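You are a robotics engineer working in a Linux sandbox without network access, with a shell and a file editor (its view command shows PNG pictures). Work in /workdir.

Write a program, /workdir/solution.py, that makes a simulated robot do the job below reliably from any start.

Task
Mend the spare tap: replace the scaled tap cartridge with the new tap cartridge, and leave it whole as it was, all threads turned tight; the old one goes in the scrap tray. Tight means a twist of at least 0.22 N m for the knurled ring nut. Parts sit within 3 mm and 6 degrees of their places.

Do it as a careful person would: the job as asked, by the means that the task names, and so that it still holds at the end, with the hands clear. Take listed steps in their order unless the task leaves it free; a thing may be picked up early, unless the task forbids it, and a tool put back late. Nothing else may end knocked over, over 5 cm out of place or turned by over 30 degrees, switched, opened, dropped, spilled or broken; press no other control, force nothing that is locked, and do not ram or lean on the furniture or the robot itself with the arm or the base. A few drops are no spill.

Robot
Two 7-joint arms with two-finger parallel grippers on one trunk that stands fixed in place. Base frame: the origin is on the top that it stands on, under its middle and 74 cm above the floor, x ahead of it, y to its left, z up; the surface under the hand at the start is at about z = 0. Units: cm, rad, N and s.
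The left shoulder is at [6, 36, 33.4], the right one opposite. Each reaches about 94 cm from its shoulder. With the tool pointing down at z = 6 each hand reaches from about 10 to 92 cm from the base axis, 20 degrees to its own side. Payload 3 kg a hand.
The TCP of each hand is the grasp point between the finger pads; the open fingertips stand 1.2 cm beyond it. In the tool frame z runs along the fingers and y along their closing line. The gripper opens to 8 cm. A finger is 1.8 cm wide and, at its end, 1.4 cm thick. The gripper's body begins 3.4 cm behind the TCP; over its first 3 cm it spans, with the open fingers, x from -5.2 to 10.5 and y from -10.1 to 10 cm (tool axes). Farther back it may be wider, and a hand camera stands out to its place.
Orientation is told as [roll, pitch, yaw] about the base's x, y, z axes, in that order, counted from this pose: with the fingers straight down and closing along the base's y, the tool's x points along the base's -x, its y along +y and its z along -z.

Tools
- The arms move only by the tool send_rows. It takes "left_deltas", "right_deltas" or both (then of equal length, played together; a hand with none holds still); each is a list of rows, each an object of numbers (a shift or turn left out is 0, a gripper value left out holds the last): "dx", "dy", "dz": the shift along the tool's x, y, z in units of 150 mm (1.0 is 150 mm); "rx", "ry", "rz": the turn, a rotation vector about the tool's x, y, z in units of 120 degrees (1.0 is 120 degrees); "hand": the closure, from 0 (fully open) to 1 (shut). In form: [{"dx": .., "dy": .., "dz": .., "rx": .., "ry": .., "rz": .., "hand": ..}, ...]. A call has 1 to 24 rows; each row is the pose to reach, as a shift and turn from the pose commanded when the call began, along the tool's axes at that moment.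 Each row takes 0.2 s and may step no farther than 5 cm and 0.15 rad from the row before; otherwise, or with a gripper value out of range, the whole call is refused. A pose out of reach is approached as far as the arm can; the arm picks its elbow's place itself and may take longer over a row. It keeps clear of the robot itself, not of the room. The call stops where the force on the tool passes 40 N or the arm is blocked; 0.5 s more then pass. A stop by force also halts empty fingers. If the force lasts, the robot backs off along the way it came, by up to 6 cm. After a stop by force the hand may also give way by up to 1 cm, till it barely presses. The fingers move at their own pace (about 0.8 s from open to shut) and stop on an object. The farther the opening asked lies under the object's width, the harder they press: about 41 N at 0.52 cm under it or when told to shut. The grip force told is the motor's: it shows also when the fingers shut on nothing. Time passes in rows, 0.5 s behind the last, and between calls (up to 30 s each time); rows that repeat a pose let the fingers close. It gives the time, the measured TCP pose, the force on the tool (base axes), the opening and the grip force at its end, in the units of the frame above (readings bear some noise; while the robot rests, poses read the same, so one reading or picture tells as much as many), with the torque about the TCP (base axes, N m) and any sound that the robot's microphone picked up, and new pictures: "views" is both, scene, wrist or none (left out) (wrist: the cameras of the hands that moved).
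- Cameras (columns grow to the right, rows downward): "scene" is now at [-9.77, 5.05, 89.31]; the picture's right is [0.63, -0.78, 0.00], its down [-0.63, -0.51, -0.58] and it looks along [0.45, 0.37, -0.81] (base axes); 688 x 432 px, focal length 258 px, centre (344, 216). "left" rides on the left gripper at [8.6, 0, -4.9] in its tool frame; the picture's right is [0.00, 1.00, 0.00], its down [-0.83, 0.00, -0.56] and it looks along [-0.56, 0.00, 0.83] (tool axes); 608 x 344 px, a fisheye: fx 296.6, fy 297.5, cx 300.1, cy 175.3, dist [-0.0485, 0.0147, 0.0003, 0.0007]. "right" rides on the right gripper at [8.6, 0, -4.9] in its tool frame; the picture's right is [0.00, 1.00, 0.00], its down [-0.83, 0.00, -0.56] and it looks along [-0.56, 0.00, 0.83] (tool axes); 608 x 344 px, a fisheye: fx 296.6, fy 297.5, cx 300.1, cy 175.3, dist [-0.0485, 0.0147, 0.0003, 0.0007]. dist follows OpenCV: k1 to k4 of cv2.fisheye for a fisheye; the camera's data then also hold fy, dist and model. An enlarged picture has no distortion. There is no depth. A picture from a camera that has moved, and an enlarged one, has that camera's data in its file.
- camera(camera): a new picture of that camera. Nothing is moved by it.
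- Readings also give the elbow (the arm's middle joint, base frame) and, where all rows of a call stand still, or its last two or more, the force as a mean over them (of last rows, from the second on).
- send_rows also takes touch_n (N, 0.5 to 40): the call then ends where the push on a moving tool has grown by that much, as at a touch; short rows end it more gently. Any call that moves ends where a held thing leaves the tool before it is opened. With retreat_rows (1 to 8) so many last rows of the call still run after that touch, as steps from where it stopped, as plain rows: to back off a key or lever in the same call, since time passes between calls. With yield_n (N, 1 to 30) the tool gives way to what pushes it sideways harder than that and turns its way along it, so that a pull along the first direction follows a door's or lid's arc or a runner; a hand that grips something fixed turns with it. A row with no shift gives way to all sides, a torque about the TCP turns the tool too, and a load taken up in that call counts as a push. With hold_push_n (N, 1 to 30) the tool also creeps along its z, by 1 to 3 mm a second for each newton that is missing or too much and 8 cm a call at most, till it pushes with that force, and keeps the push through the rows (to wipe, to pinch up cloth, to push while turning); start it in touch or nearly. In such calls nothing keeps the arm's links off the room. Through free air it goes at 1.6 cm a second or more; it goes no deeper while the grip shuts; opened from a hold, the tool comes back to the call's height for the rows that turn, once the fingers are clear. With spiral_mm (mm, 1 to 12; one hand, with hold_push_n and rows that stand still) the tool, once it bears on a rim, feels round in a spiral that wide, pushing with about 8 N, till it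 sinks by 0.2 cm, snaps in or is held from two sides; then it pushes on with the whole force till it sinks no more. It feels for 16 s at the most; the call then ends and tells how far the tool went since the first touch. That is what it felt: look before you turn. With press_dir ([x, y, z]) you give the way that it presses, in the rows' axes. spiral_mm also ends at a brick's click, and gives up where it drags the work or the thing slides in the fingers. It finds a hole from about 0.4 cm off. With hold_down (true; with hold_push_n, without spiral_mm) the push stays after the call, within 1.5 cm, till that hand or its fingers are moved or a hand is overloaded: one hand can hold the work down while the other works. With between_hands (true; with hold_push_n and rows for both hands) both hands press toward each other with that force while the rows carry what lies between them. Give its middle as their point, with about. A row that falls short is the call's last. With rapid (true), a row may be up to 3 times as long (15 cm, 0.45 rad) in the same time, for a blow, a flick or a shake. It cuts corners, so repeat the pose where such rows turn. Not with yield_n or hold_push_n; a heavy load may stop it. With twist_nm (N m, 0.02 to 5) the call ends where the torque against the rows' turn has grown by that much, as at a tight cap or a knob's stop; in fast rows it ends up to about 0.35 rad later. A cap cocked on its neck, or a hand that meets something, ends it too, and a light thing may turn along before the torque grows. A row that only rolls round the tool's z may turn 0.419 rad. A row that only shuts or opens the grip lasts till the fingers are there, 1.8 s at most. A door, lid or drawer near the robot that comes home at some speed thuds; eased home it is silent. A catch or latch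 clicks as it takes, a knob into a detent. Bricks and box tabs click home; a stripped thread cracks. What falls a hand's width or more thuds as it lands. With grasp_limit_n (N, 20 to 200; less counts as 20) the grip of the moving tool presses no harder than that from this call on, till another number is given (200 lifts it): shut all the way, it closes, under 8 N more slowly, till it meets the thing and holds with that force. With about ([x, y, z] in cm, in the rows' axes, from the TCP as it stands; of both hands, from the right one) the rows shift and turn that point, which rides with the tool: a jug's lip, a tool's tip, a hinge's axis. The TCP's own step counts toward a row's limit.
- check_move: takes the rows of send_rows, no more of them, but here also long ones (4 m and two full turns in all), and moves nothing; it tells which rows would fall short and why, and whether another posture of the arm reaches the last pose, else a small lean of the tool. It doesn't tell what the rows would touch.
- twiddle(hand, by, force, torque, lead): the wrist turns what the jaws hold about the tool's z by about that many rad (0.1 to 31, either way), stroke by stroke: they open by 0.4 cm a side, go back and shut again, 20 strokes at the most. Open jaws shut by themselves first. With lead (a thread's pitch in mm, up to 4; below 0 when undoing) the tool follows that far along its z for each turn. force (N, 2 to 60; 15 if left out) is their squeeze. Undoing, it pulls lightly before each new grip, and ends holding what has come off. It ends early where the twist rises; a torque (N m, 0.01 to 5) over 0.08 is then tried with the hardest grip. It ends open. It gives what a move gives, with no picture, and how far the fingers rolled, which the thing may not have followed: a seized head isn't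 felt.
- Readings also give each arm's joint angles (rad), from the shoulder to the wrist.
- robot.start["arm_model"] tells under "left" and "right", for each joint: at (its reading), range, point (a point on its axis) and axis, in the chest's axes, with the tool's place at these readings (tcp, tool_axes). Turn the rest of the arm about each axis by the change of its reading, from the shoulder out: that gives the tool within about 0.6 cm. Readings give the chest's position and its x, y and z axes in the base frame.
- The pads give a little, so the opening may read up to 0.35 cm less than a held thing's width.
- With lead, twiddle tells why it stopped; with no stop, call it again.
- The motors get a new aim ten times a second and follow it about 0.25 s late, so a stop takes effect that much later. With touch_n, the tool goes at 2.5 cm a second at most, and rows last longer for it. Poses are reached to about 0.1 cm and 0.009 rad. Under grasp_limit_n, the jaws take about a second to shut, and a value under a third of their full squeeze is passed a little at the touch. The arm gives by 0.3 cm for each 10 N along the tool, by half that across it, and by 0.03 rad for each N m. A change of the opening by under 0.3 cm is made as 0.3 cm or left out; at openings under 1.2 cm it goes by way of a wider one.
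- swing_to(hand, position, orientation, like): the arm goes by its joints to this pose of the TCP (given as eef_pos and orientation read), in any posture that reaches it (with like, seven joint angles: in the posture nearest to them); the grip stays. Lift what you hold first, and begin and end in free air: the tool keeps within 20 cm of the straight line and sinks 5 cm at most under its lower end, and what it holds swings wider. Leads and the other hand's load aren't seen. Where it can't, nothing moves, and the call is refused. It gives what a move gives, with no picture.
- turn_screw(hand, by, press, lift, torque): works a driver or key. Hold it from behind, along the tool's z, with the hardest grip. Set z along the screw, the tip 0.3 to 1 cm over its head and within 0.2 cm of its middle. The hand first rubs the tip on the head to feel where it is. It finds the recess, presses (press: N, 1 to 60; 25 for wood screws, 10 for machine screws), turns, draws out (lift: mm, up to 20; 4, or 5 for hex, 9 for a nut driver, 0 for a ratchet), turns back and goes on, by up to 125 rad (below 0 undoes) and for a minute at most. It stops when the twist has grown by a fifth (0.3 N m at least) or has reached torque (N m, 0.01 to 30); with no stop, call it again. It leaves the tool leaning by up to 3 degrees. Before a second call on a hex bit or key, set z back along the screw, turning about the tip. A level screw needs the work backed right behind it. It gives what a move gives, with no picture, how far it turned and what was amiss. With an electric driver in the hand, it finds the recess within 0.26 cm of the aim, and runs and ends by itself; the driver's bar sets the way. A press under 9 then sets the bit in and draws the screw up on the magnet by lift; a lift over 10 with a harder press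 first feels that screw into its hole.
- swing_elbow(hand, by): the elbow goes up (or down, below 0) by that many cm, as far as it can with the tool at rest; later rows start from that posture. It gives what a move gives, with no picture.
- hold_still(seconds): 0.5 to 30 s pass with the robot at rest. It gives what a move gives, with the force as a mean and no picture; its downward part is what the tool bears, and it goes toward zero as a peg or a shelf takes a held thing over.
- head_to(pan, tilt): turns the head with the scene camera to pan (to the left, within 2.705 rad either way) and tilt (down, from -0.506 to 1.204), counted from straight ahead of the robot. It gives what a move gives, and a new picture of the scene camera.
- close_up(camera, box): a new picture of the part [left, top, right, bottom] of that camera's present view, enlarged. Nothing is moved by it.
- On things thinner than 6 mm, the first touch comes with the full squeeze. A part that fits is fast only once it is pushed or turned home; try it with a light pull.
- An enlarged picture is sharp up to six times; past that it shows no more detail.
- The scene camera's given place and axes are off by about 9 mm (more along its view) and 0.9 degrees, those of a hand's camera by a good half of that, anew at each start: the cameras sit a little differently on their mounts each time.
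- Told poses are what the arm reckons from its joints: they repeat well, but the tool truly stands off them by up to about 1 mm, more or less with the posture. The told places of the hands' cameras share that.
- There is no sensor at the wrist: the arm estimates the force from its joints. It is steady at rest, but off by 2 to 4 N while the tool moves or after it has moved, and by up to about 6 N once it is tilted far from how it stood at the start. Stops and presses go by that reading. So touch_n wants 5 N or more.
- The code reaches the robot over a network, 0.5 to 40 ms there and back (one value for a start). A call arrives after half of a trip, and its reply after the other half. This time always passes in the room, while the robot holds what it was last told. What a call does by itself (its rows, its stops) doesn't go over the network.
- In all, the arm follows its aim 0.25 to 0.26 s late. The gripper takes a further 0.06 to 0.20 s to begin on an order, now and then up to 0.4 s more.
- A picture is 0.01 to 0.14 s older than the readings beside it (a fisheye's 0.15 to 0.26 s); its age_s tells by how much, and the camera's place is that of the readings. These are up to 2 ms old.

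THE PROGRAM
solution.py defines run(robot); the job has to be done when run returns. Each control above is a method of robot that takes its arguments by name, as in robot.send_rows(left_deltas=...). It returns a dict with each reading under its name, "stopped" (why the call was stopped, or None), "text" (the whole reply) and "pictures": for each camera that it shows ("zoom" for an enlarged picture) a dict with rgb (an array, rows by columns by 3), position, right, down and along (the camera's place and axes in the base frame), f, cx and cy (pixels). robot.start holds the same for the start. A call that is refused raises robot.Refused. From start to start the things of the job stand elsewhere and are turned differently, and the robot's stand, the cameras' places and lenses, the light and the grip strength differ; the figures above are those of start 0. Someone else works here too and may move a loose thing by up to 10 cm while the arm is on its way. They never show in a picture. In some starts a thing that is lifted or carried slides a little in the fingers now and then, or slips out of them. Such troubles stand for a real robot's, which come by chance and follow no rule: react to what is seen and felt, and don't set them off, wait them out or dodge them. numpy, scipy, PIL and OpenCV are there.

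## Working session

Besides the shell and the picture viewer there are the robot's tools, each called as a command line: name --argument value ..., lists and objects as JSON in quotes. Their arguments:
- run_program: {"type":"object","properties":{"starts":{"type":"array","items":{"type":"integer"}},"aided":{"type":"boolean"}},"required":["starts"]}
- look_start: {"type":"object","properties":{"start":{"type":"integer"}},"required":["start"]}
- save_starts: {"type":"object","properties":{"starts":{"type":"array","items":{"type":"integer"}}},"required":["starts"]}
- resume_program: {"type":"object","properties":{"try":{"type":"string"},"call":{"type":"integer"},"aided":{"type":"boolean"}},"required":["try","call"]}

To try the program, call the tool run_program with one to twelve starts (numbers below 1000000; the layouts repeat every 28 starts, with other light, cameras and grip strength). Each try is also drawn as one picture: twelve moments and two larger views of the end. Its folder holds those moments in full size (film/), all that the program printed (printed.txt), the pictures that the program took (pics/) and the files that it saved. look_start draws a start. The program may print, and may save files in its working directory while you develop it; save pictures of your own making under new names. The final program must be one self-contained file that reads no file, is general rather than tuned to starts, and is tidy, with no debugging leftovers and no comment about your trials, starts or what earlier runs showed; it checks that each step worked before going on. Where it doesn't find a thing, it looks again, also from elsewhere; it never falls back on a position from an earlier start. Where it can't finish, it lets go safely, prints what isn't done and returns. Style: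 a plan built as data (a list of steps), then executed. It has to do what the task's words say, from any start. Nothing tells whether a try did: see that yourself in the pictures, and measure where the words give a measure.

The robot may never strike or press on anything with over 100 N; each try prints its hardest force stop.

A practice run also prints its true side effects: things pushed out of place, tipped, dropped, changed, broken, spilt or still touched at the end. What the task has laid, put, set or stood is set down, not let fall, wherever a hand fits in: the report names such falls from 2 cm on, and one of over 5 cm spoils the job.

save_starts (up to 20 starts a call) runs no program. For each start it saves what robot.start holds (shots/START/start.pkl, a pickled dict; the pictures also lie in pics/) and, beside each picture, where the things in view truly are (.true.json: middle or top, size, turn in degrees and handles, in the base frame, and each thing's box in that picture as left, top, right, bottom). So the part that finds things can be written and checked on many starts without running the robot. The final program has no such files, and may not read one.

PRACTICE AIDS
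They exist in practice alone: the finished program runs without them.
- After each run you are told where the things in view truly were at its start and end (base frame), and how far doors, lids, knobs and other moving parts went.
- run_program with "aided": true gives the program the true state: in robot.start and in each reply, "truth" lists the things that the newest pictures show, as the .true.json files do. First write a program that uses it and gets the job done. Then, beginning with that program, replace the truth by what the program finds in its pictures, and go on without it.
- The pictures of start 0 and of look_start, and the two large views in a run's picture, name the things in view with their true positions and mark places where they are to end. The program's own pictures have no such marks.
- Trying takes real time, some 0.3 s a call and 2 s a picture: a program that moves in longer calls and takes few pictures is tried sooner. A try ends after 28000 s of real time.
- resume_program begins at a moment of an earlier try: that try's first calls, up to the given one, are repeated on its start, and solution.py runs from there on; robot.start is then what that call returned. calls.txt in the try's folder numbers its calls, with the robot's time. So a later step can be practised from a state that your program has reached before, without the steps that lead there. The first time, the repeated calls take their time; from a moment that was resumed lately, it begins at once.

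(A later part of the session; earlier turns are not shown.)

```bash
cd /workdir && cat src/d_room.py src/e_parts.py src/b_hand.py
```

```text
# ---------------------------------------------------------------- room for the hand

class Block:
    """An obstacle: a rounded rectangle in plan, solid from the table up to its top."""

    def __init__(self, frame, half, radius, top):
        self.back = inv(pose((*place_of(frame)[:2], 0), yaw_of(frame)))
        self.half, self.radius, self.top = np.array(half, float), radius, top

    def beside(self, points):
        over = np.abs(carry(self.back, points)[..., :2]) - self.half
        return norm(np.maximum(over, 0), axis=-1) + np.minimum(over.max(-1), 0) - self.radius

    def distance(self, points):
        side, above = self.beside(points), points[..., 2] - self.top
        return np.hypot(np.maximum(side, 0), np.maximum(above, 0)) + np.minimum(np.maximum(side, above), 0)


class Heap:
    """An obstacle known by points on it, each the top of a column that stands on the table."""

    def __init__(self, points, cell):
        cells = np.unique(np.round(points / cell), axis=0) * cell
        columns = [cells[cells[:, 2] >= drop] - drop * UP for drop in np.arange(0, cells[:, 2].max() + 0.1, 2 * cell)]
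        self.tree = cKDTree(np.unique(np.concatenate(columns), axis=0))
        self.feet = cKDTree(cells[:, :2])
        self.margin, self.top = cell / 2, cells[:, 2].max()

    def beside(self, points):
        return self.feet.query(points[..., :2])[0] - self.margin

    def distance(self, points):
        return np.minimum(self.tree.query(points, distance_upper_bound=4)[0], 4) - self.margin


def clearance(obstacles, points):
    """The least distance between points and obstacles, counted up to 3 cm."""
    return min(obstacle.distance(points[points[:, 2] < obstacle.top + 3]).min(initial=3.0) for obstacle in obstacles)


def slab(xs, ys, z, step=1.0):
    return grid(*[np.linspace(a, b, int(np.ceil(abs(b - a) / step)) + 1) for a, b in (xs, ys)], [z])


HAND_BODY = np.concatenate([
    slab((-3.2, 3.2), (-10.1, 10.1), 3.4, 1.3),         # the gripper's body
    slab((3.2, 5.2), (-2.2, 2.2), 3.4),                 # the box on its back
    slab((-11.5, -3.2), (-2.2, 2.2), 3.6, 1.3),         # the camera
    slab((-7.0, 7.0), (-8.0, 8.0), 11.0, 2.7),          # the wrist
    slab((-8.0, 8.0), (-8.0, 8.0), 19.0, 4.0)])


def hand_points(gap):
    """Points all over the underside of a hand."""
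    inner = gap / 2
    finger = np.concatenate([slab((-0.9, 0.9), (inner, inner + 1.4), -1.2, 0.9),
                             slab((-1.0, 1.0), (inner + 1.2, inner + 2.2), 1.0),
                             slab((-1.0, 1.0), (inner + 2.2, inner + 3.2), 2.4)])
    return np.concatenate([HAND_BODY, finger, finger * [1, -1, 1]])


# ---------------------------------------------------------------- the parts

Grip = namedtuple('Grip', 'height width yaws along', defaults=[None, 0.0])      # without yaws: all round
Grasp = namedtuple('Grasp', 'frame grip cost')          # frame: the hand's pose in the part's frame

# What a grasp is good for: to mount a part, to stand it upright, to lay it on its side, or only to shift it.
USES = MOUNT, STAND, LAY, SHIFT = range(4)


@dataclass(eq=False)
class Part:
    name: str
    shape: Shape
    seat: np.ndarray        # its pose in the tap's frame
    entry: float            # how far it rises from there till it is clear of the tap
    grips: list             # the first serves for mounting
    tint: object = None     # a measure of its colour

    def __post_init__(self):
        self.keyed = bool(self.shape.boxes)
        self.round = Shape(self.shape.profile)
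        hoops = [(r * np.cos(a), r * np.sin(a), z) for r, z in self.shape.flanks[::4, :2] for a in span(PI, 0.4)]
        self.points = np.concatenate([self.shape.creases[0][::3], hoops])
        self.height = self.points[:, 2].max()
        self.radius, length = self.shape.profile.max(0)
        self.middle = UP * length / 2
        self.rests = [pose()] + [pose((0, 0, self.radius), yaw) @ pitched(PI / 2) @ pose(-self.middle)
                                 for yaw in np.arange(16) * PI / 8]
        if length < 2 * self.radius:
            self.rests.append(pose((0, 0, length)) @ pitched(PI))

    def limit(self, freedom):
        """A freedom of movement, without the yaw if that does not show."""
        return np.array(freedom) * [1, 1, 1, 1, 1, self.keyed]

    def among(self, screens):
        return Group([(self.shape, np.eye(4))], screens)

    def grasps(self, up, use):
        """The grasps of one use from about one direction, in which only the finger pads meet the part."""
        for rank, grip in enumerate(self.grips[:1] if use == MOUNT else self.grips):
            for yaw in grip.yaws or np.arctan2(up[1], up[0]) + ALL_ROUND:
                line = pose((grip.along, 0, grip.height), yaw)
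                ahead, _, above = up @ line[:3, :3]
                for lean, shallow in [(0, 0)] if use == MOUNT else grid(span(0.9, 0.1), (0, 0.6)):
                    frame = backed(line @ pitched(lean + np.arctan2(ahead, above) * (use != MOUNT)), shallow)
                    slant = np.arccos(np.clip(up @ frame[:3, 2], -1, 1))
                    if slant < SLANT and self.lies_between(frame, grip.width):
                        best_use, rest = self.put_down(frame, grip.width)
                        if use in (MOUNT, best_use):
                            strain = 3 * slant + 2 * tilt_of(rest @ frame) + 3 * abs(np.sin(2 * tilt_of(rest)))
                            yield Grasp(frame, grip, rank + strain + 2 * (shallow + self.lowest(rest)))

    def lowest(self, frame):
        return carry(frame, self.points)[:, 2].min()

    def lies_between(self, held, width):
        """Whether it is well between the pads of a hand at the pose `held`, and meets nothing else of the hand."""
        x, y, z = carry(inv(held), self.points).T
        between = (np.abs(x) < 1.15) & (z > -1.35)
        return (z.max() < 3.1 and np.abs(y[between]).max(initial=0) < width / 2 + 0.35
                and np.abs(y[between & (z > -0.8)]).max(initial=0) > width / 2 - 0.15)

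    def put_down(self, held, width):
        """The best that a hand at the pose `held` can do with the part, as (use, its pose when it is let go).

        To lay it on its side, a hand that would meet the table first may let go a little over it.
        """
        axis, points = lean_of(held) / max(tilt_of(held), 1e-6), hand_points(width + 2)
        tipping = np.arctan2(self.radius, self.middle[2])
        tilts = ([(STAND, tilt) for tilt in np.arange(0, 0.6 * tipping, 0.1)]
                 + [(LAY, PI / 2 + tilt) for tilt in (0, -0.15, -0.3, 0.05, 0.1)])
        for use, tilt in tilts + [(SHIFT, tilt_of(held))]:
            rest = pose(lean=-tilt * axis)
            rest = raised(rest, -self.lowest(rest))
            lift = max(0.22 - carry(rest @ held, points)[:, 2].min(), 0)
            if use == SHIFT or tilt_of(rest @ held) < SLANT and lift <= (1.8 if use == LAY else 0):
                return use, raised(rest, lift)


def box(at, half, pitch=0.0):
    return pose(at) @ pitched(pitch), half


def finger_shape(gap):
    return Shape(boxes=[box((0, side * (gap / 2 + out), z), half) for side in (1, -1) for out, z, half in
                        ((0.7, -0.15, (0.9, 0.7, 1.05)), (1.8, 1.5, (1.05, 0.8, 0.6)), (2.6, 2.9, (1.05, 0.9, 0.8)))],
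                 step=0.6)


def redness(tints):
    return tints[..., 0] - tints[..., 1] - np.abs(tints[..., 1] - tints[..., 2])


def blueness(tints):
    return 1.5 * (tints[..., 2] - tints[..., 1])


def yellowness(tints):
    return tints[..., 1] - tints[..., 2]


ALL_ROUND = np.arange(12) * PI / 6
SQUARE = [0, PI / 2, PI, -PI / 2]
SLANT = 0.92        # the most that a hand leans from the vertical
DOTS = np.array([(0, -0.5, 2.6), (0, 0.5, 2.6)])        # the red and the blue dot on the handle
HUB = [(2.1, 0)] + [(2.1 * np.cos(a) ** 0.8, 1.91 + 0.7 * np.sin(a) ** 0.9) for a in np.linspace(0, PI / 2, 24)]

HANDLE = Part('handle', Shape([(0, 0)] + HUB, [box((4.96, 0, 2.58), (3.4, 0.87, 0.18), -0.16)],
                              [(dot, 0.21) for dot in DOTS] * 3),
              pose((0, 0, 13.4)), 1.6,
              [Grip(1.5, 4.17, [0, 0.3, -0.3]), Grip(1.5, 4.17), Grip(0.8, 4.17), Grip(2.7, 1.74, [0, PI], along=5.5)])
DOME = Part('dome cover', Shape([(2.1, 0), (2.37, 0), (2.37, 1.73), (1.88, 2.21), (1.04, 2.21), (1.04, 1.65),
                                 (2.1, 1.65)]),
            pose((0, 0, 11.2)), 3.8, [Grip(1.5, 4.66), Grip(0.65, 4.66)])
NUT = Part('ring nut', Shape([(1.27, 0), (1.57, 0), (1.64, 0.83), (1.86, 0.83), (1.86, 2.19), (1.81, 2.33),
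                              (1.27, 2.33)]),
           pose((0, 0, 10.4)), 4.6, [Grip(1.85, 3.76), Grip(1.3, 3.76), Grip(0.8, 3.76)], yellowness)
NEW = Part('new cartridge', Shape([(0, 0), (1.75, 0), (1.75, 3.74), (1.2, 3.74), (1.2, 5.89), (1.1, 5.99), (0, 5.99)],
                                  [box((0, 0, 7.14), (0.45, 0.45, 1.14)), box((1.81, 0, 2.09), (0.25, 0.24, 1.66))]),
           pose((0, 0, 6.6), PI / 2), 4.6,
           [Grip(7.5, 0.85, SQUARE), Grip(5.5, 2.37), Grip(8.3, 0.85, SQUARE), Grip(1.9, 3.55)], blueness)
OLD = replace(NEW, name='scaled cartridge', tint=None)

BODY = Shape([(1.8, 8.6), (2.35, 8.6), (2.35, 11.2), (1.8, 11.2)])
BASE = Shape([(0, 2), (2.35, 2), (2.35, 8.6), (0, 8.6)], [box((0, 0, 1), (5.5, 4.5, 1))], step=0.3)
SPOUT = Shape(boxes=[box((8.4, 0, 7.4), (6.3, 1.1, 1.1), -0.2)], step=0.6)
TAP_TOP = 15.0                      # of the cartridge's stem
THREAD, PITCH = 0.45, 0.15          # the ring nut's travel, and its share for each turn
TIGHT = 0.22                        # N m
BASE_HALF = (5.5, 4.5)
TRAY_HALF, TRAY_FLOOR = np.array([6.75, 5.0]), 0.4

RESTING = (0.5, 0.5, 0.03, 0, 0, 0.1)           # how a part that was put down may differ from a guess
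FALLEN = (0.5, 0.5, 0.4, 0.15, 0.15, 0.15)      # one that fell
HELD = (0.25, 0.25, 0.3, 0.02, 0.03, 0.04)      # and one in the fingers


# ---------------------------------------------------------------- the hands

class Link:
    """The robot with its newest readings."""

    def __init__(self, robot):
        self.robot = robot
        self.reading = robot.start
        self.heard = ''

    def call(self, name, **arguments):
        try:
            reply = getattr(self.robot, name)(**arguments)
        except self.robot.Refused as refusal:
            raise Setback(f'{name} was refused: {refusal}') from None
        if 'left_eef_pos' in reply:
            self.reading = reply
        self.heard += ' '.join(re.findall(r'heard: .*', reply['text']))
        return reply


class Hand:
    """One arm, moved in base-frame poses. `aim` follows the pose that it was last told."""

    FLIP = np.array([-1.0, 1.0, -1.0])      # between the hand's frame and the tool's axes
    CAMERA = np.array([[0, 0.8268, 0.5625, -8.6], [1, 0, 0, 0], [0, 0.5625, -0.8268, 4.9], [0, 0, 0, 1]])
    UPPER_ARM, FOREARM = 32.7, 39.3

    def __init__(self, link, side):
        self.link, self.side = link, side
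        start = link.robot.start
        model = start['arm_model'][side]
        self.shoulder = np.add(model['point'][0], start['chest position'])[:2]
        self.shoulder_height = model['point'][1][2] + start['chest position'][2]
        self.wrist_range = np.array(model['range'][6])
        self.stroke = self.wrist_range + [0.45, -0.45]
        self.sense = 1 if side == 'left' else -1        # wrist angle gained for each rad of yaw
        self.lens = start['pictures'][side]
        self.mount = np.eye(4)                          # the camera's offset from its told place
        self.calibrated = False
        first = View(self.lens)
        self.cast = np.median(first.shade[first.clear > 0], 0)
        self.rested = None                              # the reading after the last pause
        self.part, self.width = None, 0.0               # what it holds, and how wide that is
        self.load = self.gripped = None                 # the part's pose in the hand: now, and when it was taken
        self.offset = np.zeros(3)                       # from the told TCP to the pictures' frame
        miss, along = first.eye - place_of(self.pose @ self.CAMERA), first.frame[:3, 2]
        self.camera = self.CAMERA @ pose(UP * miss[2] / along[2])       # it may sit farther along its view
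        self.offset = first.eye - place_of(self.pose @ self.camera)
        self.aim = self.pose

    def read(self, name):
        return np.array(self.link.reading[f'{self.side}_{name}'], float)

    @property
    def pose(self):
        frame = pose(self.read('eef_pos') + self.offset)
        frame[:3, :3] = Rotation.from_euler('xyz', self.read('orientation')).as_matrix()
        return frame

    @property
    def gap(self):
        return float(self.read('finger_gap'))

    @property
    def wrist(self):
        return self.read('joint angles')[6]

    def bearing(self, frame):
        """Direction from the shoulder to the wrist when the hand has this pose."""
        x, y = carry(frame, [0, 0, 20.7])[:2] - self.shoulder
        return np.arctan2(y, x)

    def wrist_at(self, goal):
        """The wrist angle to expect at a pose, taken the way round that suits the joint's range."""
        turn = yaw_of(goal) - self.bearing(goal) - yaw_of(self.aim) + self.bearing(self.aim)
        middle = self.wrist_range.mean()
        return middle + wrap(self.wrist + self.sense * turn - middle)

    def wrist_room(self, goal):
        angle = self.wrist_at(goal)
        return min(angle - self.wrist_range[0], self.wrist_range[1] - angle)

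    def turn_to(self, goal):
        return abs(self.wrist_at(goal) - self.wrist)

    def route(self, goals, step=4.0, turn_step=0.125, start=None):
        """Poses along straight lines through the goals."""
        poses, start = [], self.aim if start is None else start
        for goal in goals:
            turn = (self.sense * (self.wrist_at(goal) - self.wrist_at(start))
                    + self.bearing(goal) - self.bearing(start))
            shift, lean = place_of(goal) - place_of(start), lean_of(goal) - lean_of(start)
            count = max(1, int(np.ceil(max(norm(shift) / step, np.hypot(turn, norm(lean)) / turn_step))))
            poses += [pose(place_of(start) + part * shift, yaw_of(start) + part * turn, lean_of(start) + part * lean)
                      for part in np.arange(1, count + 1) / count]
            start = goal
        return poses

    def raise_elbow(self):
        """Bring an elbow that has drifted aside, toward the walls, back over the arm."""
        x, y = self.read('elbow')[:2] - self.shoulder
        bearing = self.bearing(self.aim)
        if abs(y * np.cos(bearing) - x * np.sin(bearing)) > 8 and tilt_of(self.aim) < 0.6:
            self.link.call('swing_elbow', hand=self.side, by=15)

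    def swing(self, goal, posture):
        """Go to a pose by the joints, ending near a posture."""
        angles = Rotation.from_matrix(goal[:3, :3]).as_euler('xyz')
        self.link.call('swing_to', hand=self.side, position=(place_of(goal) - self.offset).tolist(),
                       orientation=angles.tolist(), like=list(posture))
        self.aim = self.pose

    def rows(self, poses):
        rows, turn = [], np.zeros(3)
        for frame in poses:
            change = inv(self.aim) @ frame
            least = Rotation.from_matrix(change[:3, :3]).as_rotvec()
            whole = 2 * PI * least / max(norm(least), 1e-9)
            turn = min((least, least - whole, least + whole), key=lambda other: norm(other - turn))
            values = np.r_[place_of(change) * self.FLIP / 15, turn * self.FLIP / np.radians(120)]
            rows.append(dict(zip(('dx', 'dy', 'dz', 'rx', 'ry', 'rz'), map(float, values))))
        return rows

    def arm_at(self, goal):
        """How far the arm is stretched at a pose (1: straight), and how far its wrist is bent down."""
        wrist = carry(goal, [0, 0, 20.7]) - [*self.shoulder, self.shoulder_height]
        level = wrist - goal[:3, 2] * (wrist @ goal[:3, 2])
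        wrist -= 8.8 * level / norm(level)
        length, out = norm(wrist), wrist[:2] / norm(wrist[:2])
        at_wrist = np.arccos(min((length ** 2 + self.FOREARM ** 2 - self.UPPER_ARM ** 2) / (2 * length * self.FOREARM), 1))
        forearm_slope = np.arcsin(wrist[2] / length) - at_wrist - 0.2
        return length / (self.FOREARM + self.UPPER_ARM), forearm_slope - np.arctan2(-goal[2, 2], -goal[:2, 2] @ out)

    def suits(self, *goals):
        """A quick guess whether poses are within the arm's length and the wrist's range."""
        for goal in goals:
            stretch, bend = self.arm_at(goal)
            if self.wrist_room(goal) < 0.3 or not 0.29 < stretch < 0.985 or bend < 0.15:
                return False
        return True

    @property
    def folded(self):
        """Whether the wrist has turned over, after which it cannot point the hand down everywhere."""
        twist, bend = self.read('joint angles')[4:6]
        return abs(twist) > 2.0 or bend < 0

    def reaches(self, *goals):
        rows = self.rows(self.route(goals, 60.0, 0.8))
        reply = self.link.call('check_move', **{self.side + '_deltas': rows})
        return 'every row is in reach' in reply['text']

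    def play(self, poses, closure=None, **options):
        """Run through the poses. The reply gains 'short': whether the hand ended off its way."""
        for first in range(0, len(poses), 24):
            batch = poses[first:first + 24]
            rows = self.rows(batch)
            if closure is not None:
                rows = [dict(row, hand=float(closure)) for row in rows]
            reply = self.link.call('send_rows', **{self.side + '_deltas': rows}, **options)
            short = bool(reply['stopped']) or 'out of reach' in reply['text']
            self.aim = self.pose if short or 'hold_push_n' in options else batch[-1]
            if short:
                break
        if self.part and not self.grips():
            raise Setback(f'the {self.part.name} left the fingers')
        return dict(reply, short=short)

    def move(self, *goals, step=4.0, **options):
        """A move that is meant to touch nothing."""
        reply = self.play(self.route(goals, step), **options)
        if reply['short']:
            raise Setback(f"the {self.side} hand was held up: {reply['stopped'] or 'out of reach'}")

    def rise_to(self, height):
        self.play(self.route([raised(self.aim, max(height - place_of(self.aim)[2], 0))]))

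    def settle(self, goal):
        """Make up for what a free hand is still off its goal."""
        self.aim = self.pose
        if norm(place_of(goal) - place_of(self.aim)) > 0.05:
            self.move(goal, step=1.0)

    def feel(self, goal, force, step):
        """Go toward a pose until something is touched; tells whether it was."""
        return bool(self.play(self.route([goal], step), touch_n=force)['stopped'])

    def press(self, force, **options):
        return self.play([self.aim] * 4, hold_push_n=force, **options)

    def roll(self, angle, rise=0.0, step=0.4, **options):
        """Turn about the hand's own axis, anticlockwise from above."""
        count = max(1, int(np.ceil(abs(angle) / step)))
        parts = np.arange(1, count + 1) / count
        return self.play([self.aim @ pose((0, 0, rise * part), angle * part) for part in parts], **options)

    def open(self, gap=8.0):
        self.part = None
        if abs(self.gap - gap) > 0.25:
            self.play([self.aim], closure=np.clip(1 - gap / 8, 0, 1))
        if norm(place_of(self.pose) - place_of(self.aim)) > 0.15:
            self.aim = self.pose

    def shut(self, force=200):
        self.play([self.aim], closure=1, grasp_limit_n=force)

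    def holds(self, part, load):
        self.part, self.load, self.gripped = part, load, load

    def grips(self):
        return abs(self.gap - self.width) < 0.45

    def points(self, wider=0.0):
        """Points on the hand and on what it holds."""
        load = [carry(self.load, self.part.points)] if self.part else []
        return np.concatenate([hand_points(self.gap + wider)] + load)

    def picture(self, name, **arguments):
        """A view taken at rest."""
        if self.link.reading is not self.rested:
            self.rested = self.link.call('hold_still', seconds=0.5)
        picture = next(iter(self.link.call(name, camera=self.side, **arguments)['pictures'].values()))
        screens = [(finger_shape(self.gap), self.pose)]
        if self.part:
            screens.append((self.part.shape, self.pose @ self.load))
        return View(picture, self.mount, screens, self.cast)

    def view(self):
        return self.picture('camera')

    def zoom(self, point, radius):
        """An enlarged view of a ball round a point."""
        eye = View(self.lens)
        eye.frame = self.pose @ self.camera @ self.mount
        height, width = self.lens['rgb'].shape[:2]
        half = int(np.clip(eye.f * radius / norm(point - place_of(eye.frame)), 50, height // 2 - 1))
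        u, v = np.clip(eye.project(point), half, [width - half, height - half]).astype(int).tolist()
        return self.picture('close_up', box=[u - half, v - half, u + half, v + half])
```

```bash
cd /workdir && cat src/f_find.py; sed -n 1,330p src/g_job.py
```

```text
# ---------------------------------------------------------------- finding things

SEEN = 0.19         # the least score of a fit that is believed


class Plan:
    """A square level patch, sampled in cells: what a picture shows there."""

    def __init__(self, centre, reach, cell):
        self.centre, self.ticks = np.array(centre, float), span(reach, cell)
        self.cell = self.ticks[1] - self.ticks[0]
        self.points = (grid(self.ticks, self.ticks, [0]) + centre).reshape(len(self.ticks), -1, 3)

    def of(self, view, image):
        return sample(image, view.project(self.points))

    def peaks(self, values, apart, count):
        """The highest local maxima, as (value, point)."""
        top = np.argwhere((values >= cv2.dilate(values, disc(apart / self.cell))) & (values > 0))
        top = sorted(map(tuple, top), key=lambda cell: -values[cell])[:count]
        return [(values[cell], self.points[cell]) for cell in top]


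def find_dots(view, centre, reach):
    """Where the handle's red and blue dot lie on a level patch, or None."""
    plan = Plan(centre, reach, 0.03)
    red, green, blue = np.moveaxis(plan.of(view, view.shade), 2, 0)
    ring = disc(15) - np.pad(disc(12), 3)
    spots = []
    for tint in (red - green, blue - red):
        tint = blur(tint, 1.0)
        spots.append([])
        for strength, point in plan.peaks(blur(tint, 2.0) - cv2.dilate(tint, ring) - 0.05, 0.4, 8):
            off = norm(plan.points - point, axis=2)
            edge = (np.median(tint[off < 0.13]) + np.median(tint[(off > 0.35) & (off < 0.45)])) / 2
            spots[-1].append((strength, plan.points[(off < 0.4) & (tint > edge)].mean(0)))
    pairs = [(a * b, one, other) for a, one in spots[0] for b, other in spots[1] if abs(norm(one - other) - 1) < 0.2]
    best = max(pairs, key=lambda pair: pair[0], default=(0,))
    return np.array(best[1:]) if best[0] > 0.02 else None


def pose_from_dots(red, blue):
    across = blue - red
    return pose((red + blue) / 2 - [0, 0, DOTS[0, 2]], np.arctan2(-across[0], across[1]))


def solve_mount(sightings, points):
    """The camera's offset from its told place, from level points seen in several views.

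    sightings: (view, pixels of the points); points: a first guess, with the right heights.
    Gives the offset, the points and the misfit in cm.
    """
    def unpack(values):
        return nudge(values[:6]), np.c_[values[6:].reshape(-1, 2), points[:, 2]]

    def misses(values):
        mount, places = unpack(values)
        errors = [values[:6] / [0.6, 0.6, 0.9, 0.009, 0.009, 0.009]]
        for view, pixels in sightings:
            view.frame = view.told @ mount
            errors.append((view.project(places) - pixels).ravel() / view.scale_at(places[0]) / 0.012)
        return np.concatenate(errors)

    best = least_squares(misses, np.r_[np.zeros(6), points[:, :2].ravel()]).x
    return (*unpack(best), 0.012 * np.sqrt(np.mean(misses(best)[6:] ** 2)))


def relief(views):
    """Points on whatever stands on the table, from the agreement of the first view with two close to it."""
    first = views[0]
    ahead = first.frame[:3, 2]
    plan, wide = (Plan(first.eye - ahead * first.eye[2] / ahead[2], reach, 0.25) for reach in (38, 48))
    layers = [np.dstack([wide.of(view, view.detail), wide.of(view, view.clear)]) for view in views]
    heights, scores = np.arange(-1.2, 24, 0.4), []
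    for height in heights:
        cuts = []
        for view, layer in zip(views, layers):
            near, grow = 1 - height / first.eye[2], view.eye[2] / (view.eye[2] - height)
            corner = view.eye + (first.eye + (plan.points[0, 0] - first.eye) * near - view.eye) * grow
            row, column, _ = (corner - wide.points[0, 0]) / wide.cell
            warp = np.array([[near * grow, 0, column], [0, near * grow, row]])
            cuts.append(cv2.warpAffine(layer, warp, plan.points.shape[:2], flags=cv2.WARP_INVERSE_MAP + 1))
        power = [blur(cut[..., 0] ** 2, 3) + 1e-4 for cut in cuts]
        scores.append(np.min([blur(cuts[i][..., 0] * cuts[i - 1][..., 0], 3) / np.sqrt(power[i] * power[i - 1])
                              * cuts[i][..., 1] for i in range(len(cuts))], 0))
    scores = np.array(scores)
    height, best = heights[scores.argmax(0)].astype(np.float32), scores.max(0)
    rival = np.where(np.abs(heights[:, None, None] - height) > 2.1, scores, 0).max(0)
    sure = (best > 0.75) & (best > rival + 0.06) & (height > 1.3) & (np.abs(cuts[0][..., 0]) > 0.025)
    sure &= np.abs(cv2.medianBlur(height, 5) - height) < 0.7
    points = first.eye + (plan.points[sure] - first.eye) * (1 - height[sure, None] / first.eye[2])
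    close, around = (cKDTree(points).query_ball_point(points, radius, return_length=True) for radius in (1, 3))
    return points[(close > 8) & (around > 4 * points[:, 2])]


def scan(views, shape, turn, plan, width):
    """For each cell of a plan, how well the views show a shape that is turned so and shifted there."""
    places = plan.points.reshape(-1, 3)
    scores = np.zeros(len(places))
    for view in views:
        tiles = np.round((places - plan.centre) @ [1, 1j, 0] / (0.3 * norm(view.eye - plan.centre)))
        for tile in np.unique(tiles):
            here = places[tiles == tile]
            frame = pose(here.mean(0)) @ turn
            points, tangents = shape.outline(view, frame, 70)
            if len(points):
                field = view.edges(max(round(width * view.scale_at(place_of(frame))), 1))
                pixels = view.project(carry(turn, points) + here[:, None])
                agree = response(field, pixels, trace(view, frame, points, tangents)[1])
                scores[tiles == tile] += agree.sum(1) / (len(points) + 10)
    return (scores / len(views)).reshape(plan.points.shape[:2])


def find_tray(views, centre, reach):
    """The pose of the red tray, or None."""
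    plan = Plan(centre * [1, 1, 0] + [0, 0, 1.4], reach + 9, 0.25)
    votes = [plan.of(view, (np.clip((redness(view.shade) - 0.2) * 5, 0, 1) - 0.4) * view.clear) for view in views]
    votes = np.sum(votes, 0) / np.maximum(np.sum([plan.of(view, view.clear) for view in views], 0), 1)
    window, best = Plan((0, 0, 0), 10, 0.25).points, (0.2, None)
    for yaw in np.arange(0, PI, 0.05):
        beside = Block(pose(yaw=yaw), TRAY_HALF, 0, 0).beside(window)
        kernel = np.float32(beside < 0) - np.float32((beside >= 0) & (beside < 1.2))
        for score, point in plan.peaks(cv2.filter2D(votes, -1, kernel / np.sum(beside < 0)), 5, 1):
            best = max(best, (score, pose(point * [1, 1, 0], yaw)), key=lambda pair: pair[0])
    return best[1]


def find_turn(views, part, frame):
    """The yaw of a standing part at which its key or lever shows best."""
    marks = Group([(Shape(boxes=[(at, half) for at, _, half in part.shape.boxes]), np.eye(4))], [(part.round, frame)])

    def evidence(turned):
        total = 0
        for view in views:
            field = view.edges(max(round(0.1 * view.scale_at(place_of(frame))), 1))
            total += np.sum(response(field, *trace(view, turned, *marks.outline(view, turned))) - 0.12)
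        return total

    return max((frame @ pose(yaw=yaw) for yaw in np.arange(0, 2 * PI, 0.09)), key=evidence)


def colour_match(views, part, points):
    """From 0.1 to 1: how well the colour round the points is that of the part."""
    if part.tint is None:
        return np.ones(points.shape[:-1])
    found = []
    for view in views:
        scale = view.scale_at(points.reshape(-1, 3).mean(0))
        near = cv2.dilate(blur(part.tint(view.tints), max(0.1 * scale, 1)), np.ones((int(3 * scale),) * 2, np.uint8))
        found.append(sample(near, view.project(points)))
    return np.clip((np.sort(found, 0)[len(found) // 2:].mean(0) - 0.25) / 0.45, 0.1, 1)


def fit_part(views, part, guess, freedom, screens):
    """A part's pose from a rough guess, whose turn about the part's axis may be wrong, as (score, pose)."""
    def fit(shape, start):
        return refine(views, Group([(shape, np.eye(4))], screens), start, freedom, pose(carry(start, part.middle)))

    views = [view for view in views if view.shows(view.project(carry(guess, part.points))).mean() > 0.7]
    if not views:
        return 0.0, guess
    fits = [fit(part.shape, guess)]
    if part.keyed:
        frame, score = fit(part.round, guess)
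        if score > 0.12:
            fits.append(fit(part.shape, find_turn(views, part, frame)))
    frame, score = max(fits, key=lambda each: each[1])
    return score * colour_match(views, part, carry(frame, [part.middle]))[0] ** 0.5, frame


def guess_part(views, room, part, centre, reach, rests):
    """Rough poses at which a part may rest near a point, the likeliest first."""
    cell = np.clip(reach / 15, 0.15, 0.3)
    plan = Plan(centre * [1, 1, 0], reach, cell)
    plan.points[..., 2] = room.ground(plan.points)
    middles = plan.points + 1.5 * UP
    vacant = np.min([thing.distance(middles) for thing in room.obstacles(part, tray=False)], 0) > 0.9
    weight = colour_match(views, part, middles) * vacant
    guesses = [(score, pose(place) @ rest) for rest in rests for score, place
               in plan.peaks(scan(views, part.round, rest, plan, 0.6 * cell) * weight, min(reach / 5, 2), 4)]
    return [frame for _, frame in sorted(guesses, key=lambda guess: -guess[0])]


def best_fit(fits):
    """The pose with the best score, or None if that is too poor to be believed."""
    return max([(SEEN, None), *fits], key=lambda fit: fit[0])[1]


# ---------------------------------------------------------------- what is known of the table

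class Room:
    def __init__(self, hands):
        self.tap = self.tray = self.plan = self.bare = None
        self.mounted = [OLD, NUT, DOME, HANDLE]
        self.loose = {}                                 # the poses of the parts that are about on the table
        self.last = {}                                  # where each part was for certain: a search begins there
        self.misses = []                                # (part, pose) where a part was not found after all
        self.snags = []                                 # hand poses at which the present part was not got
        self.fixtures = [Block(pose((*hand.shoulder, 0)), (0, 0), 9.0, 30.0) for hand in hands]
        self.fixtures.append(Block(pose((-5, 0, 0)), (0, 0), 10.0, 30.0))           # the head's post

    def places(self):
        return {**{part: self.tap @ part.seat for part in self.mounted}, **self.loose}

    def solids(self, without=None):
        """The (shape, pose) of all that may hide a part."""
        return ([(shape, self.tap) for shape in (BODY, BASE, SPOUT)]
                + [(part.shape, frame) for part, frame in self.places().items() if part is not without])

    def stack(self):
        """The top of the tap, as it stands now."""
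        return Group([(BODY, np.eye(4))] + [(part.shape, part.seat) for part in self.mounted], [(SPOUT, self.tap)])

    def obstacles(self, without=None, tray=True):
        tap = [Block(self.tap, BASE_HALF, 0, 2.1), Block(self.tap, (1.1, 6.8), 0, 0.9),
               Block(self.tap, (0, 0), 2.4, 11.2), Heap(carry(self.tap, SPOUT.creases[0]), 0.25)]
        parts = [Heap(carry(frame, part.points), 0.25) for part, frame in self.places().items() if part is not without]
        if tray and self.tray is not None:
            parts += [Block(self.tray @ pose((*side * axis * TRAY_HALF, 0)), (1 - axis) * TRAY_HALF, 0.3, 2.3)
                      for axis in np.eye(2) for side in (1, -1)]
        return tap + self.fixtures + parts

    def in_tray(self, points, margin=0.0):
        return self.tray is not None and Block(self.tray, TRAY_HALF, 0, 0).beside(points) < -margin

    def miss(self, part):
        self.misses.append((part, self.loose.pop(part)))

    def missed(self, part, frame):
        return sum(other is part and apart(place, frame) < 1.5 for other, place in self.misses)

    def snagged(self, goal):
        return sum(apart(goal, snag) < 2.5 and np.trace(goal[:3, :3].T @ snag[:3, :3]) > 2.75 for snag in self.snags)

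    def renew_tray(self, views):
        corners = carry(self.tray, grid(*[(-half, half) for half in TRAY_HALF], [0]))
        whole = [view for view in views if view.shows(view.project(corners)).all()]
        tray = find_tray(whole, place_of(self.tray), 12) if whole else None
        if tray is not None:
            self.tray = tray

    def scrapped(self, part):
        return part in self.loose and self.in_tray(carry(self.loose[part], part.middle), 1.5)

    def ground(self, points):
        """The height of what a part would rest on."""
        return np.where(Block(self.tap, BASE_HALF, 0, 0).beside(points) < 0, 2.0, TRAY_FLOOR * self.in_tray(points))

    def chart(self, triples):
        """Note where the table is bare, and what else stands about."""
        self.plan = plan = Plan(place_of(self.tap), 36, 0.5)
        busy = [plan.of(view, blur(np.abs(view.detail), 1.5)) + 1 - plan.of(view, view.clear)
                for triple in triples for view in triple]
        bare = (np.min(busy, 0) < 0.018) & np.logical_not(self.in_tray(plan.points))
        self.bare = cv2.distanceTransform(np.uint8(bare), cv2.DIST_L2, 5) * plan.cell
        points = np.concatenate([relief(triple) for triple in triples])
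        points = points[np.min([thing.beside(points) for thing in self.obstacles()], 0) > 2.0]
        footed = sample(self.bare, (points - plan.points[0, 0])[:, 1::-1] / plan.cell) < 2.5
        footed &= points[:, 2] < 13
        if footed.any():        # what floats over the bare table, far from all else, is a false match
            for _ in range(3):
                footed = cKDTree(points[footed]).query(points)[0] < 4
            self.fixtures.append(Heap(points[footed], 0.5))

    def way(self, hand, *goals):
        """The lowest way through goals that keeps the hand and its load clear of everything."""
        obstacles, points, way = self.obstacles(), hand.points(), []
        for start, goal in zip((hand.aim, *goals), goals):
            low, high = sorted((place_of(start)[2], place_of(goal)[2]))
            for level in np.arange(low, max(high, 44) + 1.5, 1.5):
                up, over = (raised(end, max(level - place_of(end)[2], 0)) for end in (start, goal))
                poses = [up] + hand.route([over], 2.0, 0.2, start=up)
                if all(clearance(obstacles, carry(frame, points)) > 1.8 for frame in poses):
                    break
            way += [frame for frame, end in ((up, start), (over, goal)) if level > place_of(end)[2]] + [goal]
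        return way


# ---------------------------------------------------------------- getting about

class Mover:
    REST = {'left': pose((30, 66, 50)), 'right': pose((50, -10, 42), 0.4)}
    OPEN = {'left': (38, 42, 26), 'right': (36, 6, 26)}         # where a hand can turn without meeting the other arm
    UPRIGHT = (0, 0, 0, 2.0, 0, 1.3, 0)                         # the usual posture of an arm
    TUCKED = (0.42, -0.97, -0.78, 2.12, -0.63, 1.78, -0.3)      # the left arm, with its shoulder out of the way
    HOVER = 8.0

    def __init__(self, robot):
        self.link = Link(robot)
        self.hands = self.right, self.left = Hand(self.link, 'right'), Hand(self.link, 'left')
        self.room = Room(self.hands)
        self.setbacks = 0                               # in the present step
        self.dice = np.random.default_rng(0)

    def other(self, hand):
        return self.left if hand is self.right else self.right

    def ranked(self, options):
        """Options (cost, ...) with the cheapest first; after a setback the order is shaken, to try something else."""
        return sorted(options, key=lambda option: option[0] + self.dice.normal(0, 0.3 * self.setbacks))

    def find_way(self, hand, goal, *further):
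        """A way to a goal that the arm can follow, and go on from through further poses; or None."""
        if hand.suits(goal, *further):
            for goals in ([goal], [pose(self.OPEN[hand.side], yaw_of(goal)), goal]):
                way = self.room.way(hand, *goals)
                if hand.reaches(*way, *further):
                    return way
        return None

    def travel(self, hand, goal):
        hand.raise_elbow()
        way = None if hand.folded else self.find_way(hand, goal)
        if way is None:
            hand.rise_to(36)
            hand.swing(self.REST[hand.side], self.UPRIGHT)
            way = self.find_way(hand, goal)
        if way is None:
            raise Setback(f'the {hand.side} hand finds no way')
        hand.move(*way)

    def withdraw(self, hand):
        rest = self.REST[hand.side]
        if apart(hand.aim, rest) > 1:
            self.travel(hand, rest)
            if hand is self.left:
                hand.swing(rest, self.TUCKED)

    def vantages(self, hand, point, distance):
        """Move the hand's camera to one place after another from which it looks at a point."""
        taken = []
        while True:
            obstacles, options = self.room.obstacles(), []
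            for yaw, pitch in grid(ALL_ROUND, (0.0, 0.3)):
                goal = pose(point, yaw) @ pitched(pitch)
                goal = goal @ pose(-carry(hand.camera, distance * UP))
                fresh = all(abs(wrap(yaw - other)) > 1.2 for other in taken)
                if fresh and hand.suits(goal) and clearance(obstacles, carry(goal, hand.points())) > 2:
                    sight = np.linspace(point, place_of(goal @ hand.camera), 16)[3:]
                    hidden = max(1.5 - clearance(obstacles, sight), 0)
                    options.append((0.3 * hand.turn_to(goal) + abs(pitch - 0.2) + hidden, goal))
            goal = next((goal for _, goal in self.ranked(options)[:10] if self.find_way(hand, goal)), None)
            if goal is None:
                return
            self.travel(hand, goal)
            taken.append(yaw_of(goal))
            yield goal


# ---------------------------------------------------------------- looking

class Looker(Mover):
    def survey(self):
        """Find the tap, the tray, the new cartridge and all that is in the way."""
        room, hand = self.room, self.right
        for each in self.hands:
            each.open()
            each.rise_to(43)
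        self.left.swing(self.REST['left'], self.TUCKED)
        triples = [self.overview(24, 7, 0, 0.3)]
        for station in ((24, 27, 0, 0.3), (33, 20, 0.5, 0.5), (20, 18, 0, 0.1)):
            triples.append(self.overview(*station))
            if self.find_tap(triples[-2][:2] + triples[-1]):
                break
        else:
            raise Setback('the tap was not found')
        self.calibrate_on_dots()
        triples.append(self.overview(32, 44, 4.1, 0.55))
        views = [view for triple in triples for view in triple]
        for view in views:
            view.frame = view.told @ hand.mount
        room.tray = find_tray(views, place_of(room.tap), 35)
        found = best_fit(fit_part(views[::2], NEW, guess, RESTING, room.solids())
                         for guess in guess_part(views[::2], room, NEW, place_of(room.tap), 36, NEW.rests[:1]))
        room.last[NEW] = place_of(room.tap if found is None else found)
        if found is not None:
            room.loose[NEW] = found
        room.chart(triples)
        if room.tray is None:
            self.search_tray(hand, place_of(room.tap), 35)
        if found is None:
            self.search(NEW)

    def overview(self, x, y, yaw, pitch):
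        """Three views from high up, a few cm apart."""
        hand, views = self.right, []
        for dx, dy in ((0, -6.5), (5, -3), (0, 0)):
            eye = pose((x + dx, y + dy, 46), yaw) @ pitched(pitch)
            hand.raise_elbow()
            hand.move(eye @ pose(-place_of(hand.camera)))
            views.append(hand.view())
        return views[::-1]

    def find_tap(self, views):
        plan = Plan((36, 22, 0), 28, 0.5)
        column = Shape([(0, 2), (2.35, 2), (2.35, 13), (1.9, 13.4)] + [(radius, 13.4 + z) for radius, z in HUB])
        for _, foot in plan.peaks(scan(views, column, np.eye(4), plan, 0.3), 3, 5):
            top = foot + carry(HANDLE.seat, DOTS.mean(0))
            dots = find_dots(self.right.zoom(top, 6), top, 3)
            if dots is not None:
                self.room.tap = pose_from_dots(*dots) @ inv(HANDLE.seat)
                return True
        return False

    def calibrate_on_dots(self):
        """Learn how the right camera sits, from the handle's dots seen from several sides."""
        room, hand = self.room, self.right
        dots = carry(room.tap @ HANDLE.seat, DOTS)
        top, views, sightings = dots.mean(0), [], []
        for aside, height, yaw in ((0, 12, 0), (-3, 5, 0), (0, 6, PI / 2), (-3, 5, PI), (0, 12, PI),
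                                   (0, 8, 2.4), (-3, 12, PI / 2), (0, 8, 0.8), (0, 8, -0.5)):
            hand.move(pose(top + [0, aside, height], yaw))
            views.append(hand.zoom(top, 0.7 * height))
            seen = find_dots(views[-1], top, 3)
            if seen is not None:
                sightings.append((views[-1], views[-1].project(seen)))
            if len(sightings) == 5:
                break
        hand.mount, dots, misfit = solve_mount(sightings, dots)
        if len(sightings) < 4 or misfit > 0.05:
            raise Setback("the handle's dots were not seen well from all sides")
        hand.calibrated = True
        for view in views:
            view.frame = view.told @ hand.mount
        room.tap = pose_from_dots(*dots) @ inv(HANDLE.seat)
        whole = Group([(BASE, np.eye(4)), (BODY, np.eye(4)), (DOME.shape, DOME.seat)],
                      [(SPOUT, room.tap), (HANDLE.shape, room.tap @ HANDLE.seat)])
        room.tap = refine(views, whole, room.tap, (0.3, 0.3, 0, 0, 0, 0.05))[0]
        hand.move(pose(top + 13 * UP, yaw_of(hand.aim)))

    def calibrate_on_tap(self, hand):
        """Learn how a camera sits, from its view of the tap, whose place is known."""
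        room = self.room
        whole = Group(room.stack().members + [(BASE, np.eye(4))], [(SPOUT, room.tap)])
        for _ in self.vantages(hand, carry(room.tap, 9 * UP), 23):
            view = hand.zoom(carry(room.tap, 9 * UP), 9)
            plan = Plan(place_of(room.tap), 2, 0.2)
            foot = plan.points.reshape(-1, 3)[scan([view], whole, pose(yaw=yaw_of(room.tap)), plan, 0.2).argmax()]
            seen, score = refine([view], whole, pose(foot, yaw_of(room.tap)), (0.6, 0.6, 0.9, 0.009, 0.009, 0.009),
                                 view.frame, reach=0.45)
            if score > SEEN:
                hand.mount, hand.calibrated = inv(view.told) @ room.tap @ inv(seen) @ view.frame, True
                return
        raise Setback(f'the {hand.side} camera did not find the tap')

    def engage(self, hand):
        """Give the table to one hand."""
        self.withdraw(self.other(hand))
        if not hand.calibrated:
            self.calibrate_on_tap(hand)

    def sight_tap(self, hand):
        """Renew the tap's axis from where the hand is."""
        room = self.room
        view = hand.zoom(carry(room.tap, 13 * UP), 3.8)
        frame, score = refine([view], room.stack(), room.tap, (0.15, 0.15, 0, 0, 0, 0), reach=0.15)
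        if score > SEEN and apart(frame, room.tap) < 0.3:
            room.tap = frame

    def sight_part(self, hand, part):
        """The pose of a loose part, seen from where the hand is; None if it is no longer near its place."""
        room, known = self.room, self.room.loose[part]
        middle = carry(known, part.middle)
        views, solids = [hand.zoom(middle, 6.5 if part.keyed else 4.5)], room.solids(part)
        rest = pose(-middle * [1, 1, 0] - room.ground(middle) * UP) @ known
        guesses = [known] + guess_part(views, room, part, middle, 2.5, [rest])
        return best_fit(fit_part(views, part, guess, RESTING, solids) for guess in guesses)

    def locate(self, hand, part):
        """Renew a loose part's pose, by a search if need be."""
        room, frame = self.room, self.sight_part(hand, part)
        if frame is None:
            room.miss(part)
            self.search(part)
        else:
            room.loose[part] = frame

    def inspect(self, part):
        """Look at a loose part from close by."""
        for hand in self.hands:
            self.engage(hand)
            for _ in self.vantages(hand, carry(self.room.loose[part], part.middle), 21):
                return self.locate(hand, part)

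    def search(self, part):
        """Look for a lost part from several sides, near its last place at first and then farther off."""
        room = self.room
        for shift in ((0, 0), (-14, 0), (0, -18), (0, 18), (-14, -18), (-14, 18), (14, 0), (-14, -36), (4, -36)):
            centre, views = room.last[part] * [1, 1, 0] + [*shift, 4], []
            for hand in self.hands:
                if len(views) < 2 and hand.arm_at(pose(centre))[0] < 1.15:
                    self.engage(hand)
                    views += [hand.zoom(centre, 17) for _ in islice(self.vantages(hand, centre, 31), 3 - len(views))]
            frame = self.find_fallen(views, part, centre) if views else None
            if frame is not None:
                room.loose[part] = frame
                return
        raise Failure(f'the {part.name} was not found')

    def find_fallen(self, views, part, centre):
        """A part may stand, lie, be upside down, or have dropped onto the tap."""
        room = self.room
        room.renew_tray(views)
        for view in views:
            view.discount(room.solids())
        guesses = guess_part(views, room, part, centre, 13, part.rests)[:10]
        guesses += [raised(room.tap, height) for height in np.arange(part.seat[2, 3], TAP_TOP + 0.4, 0.7)]
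        fits = [fit_part(views, part, guess, FALLEN, room.solids(part)) for guess in guesses]
        frame = best_fit((score - 0.04 - 0.06 * room.missed(part, frame), frame) for score, frame in fits)
        if frame is not None and tilt_of(frame) < 0.12 and abs(frame[2, 3] - room.ground(place_of(frame))) < 0.35:
            frame = pose((*place_of(frame)[:2], room.ground(place_of(frame))), yaw_of(frame))
        return frame

    def search_tray(self, hand, centre, reach):
        views = []
        for _ in self.vantages(hand, centre * [1, 1, 0], 32):
```

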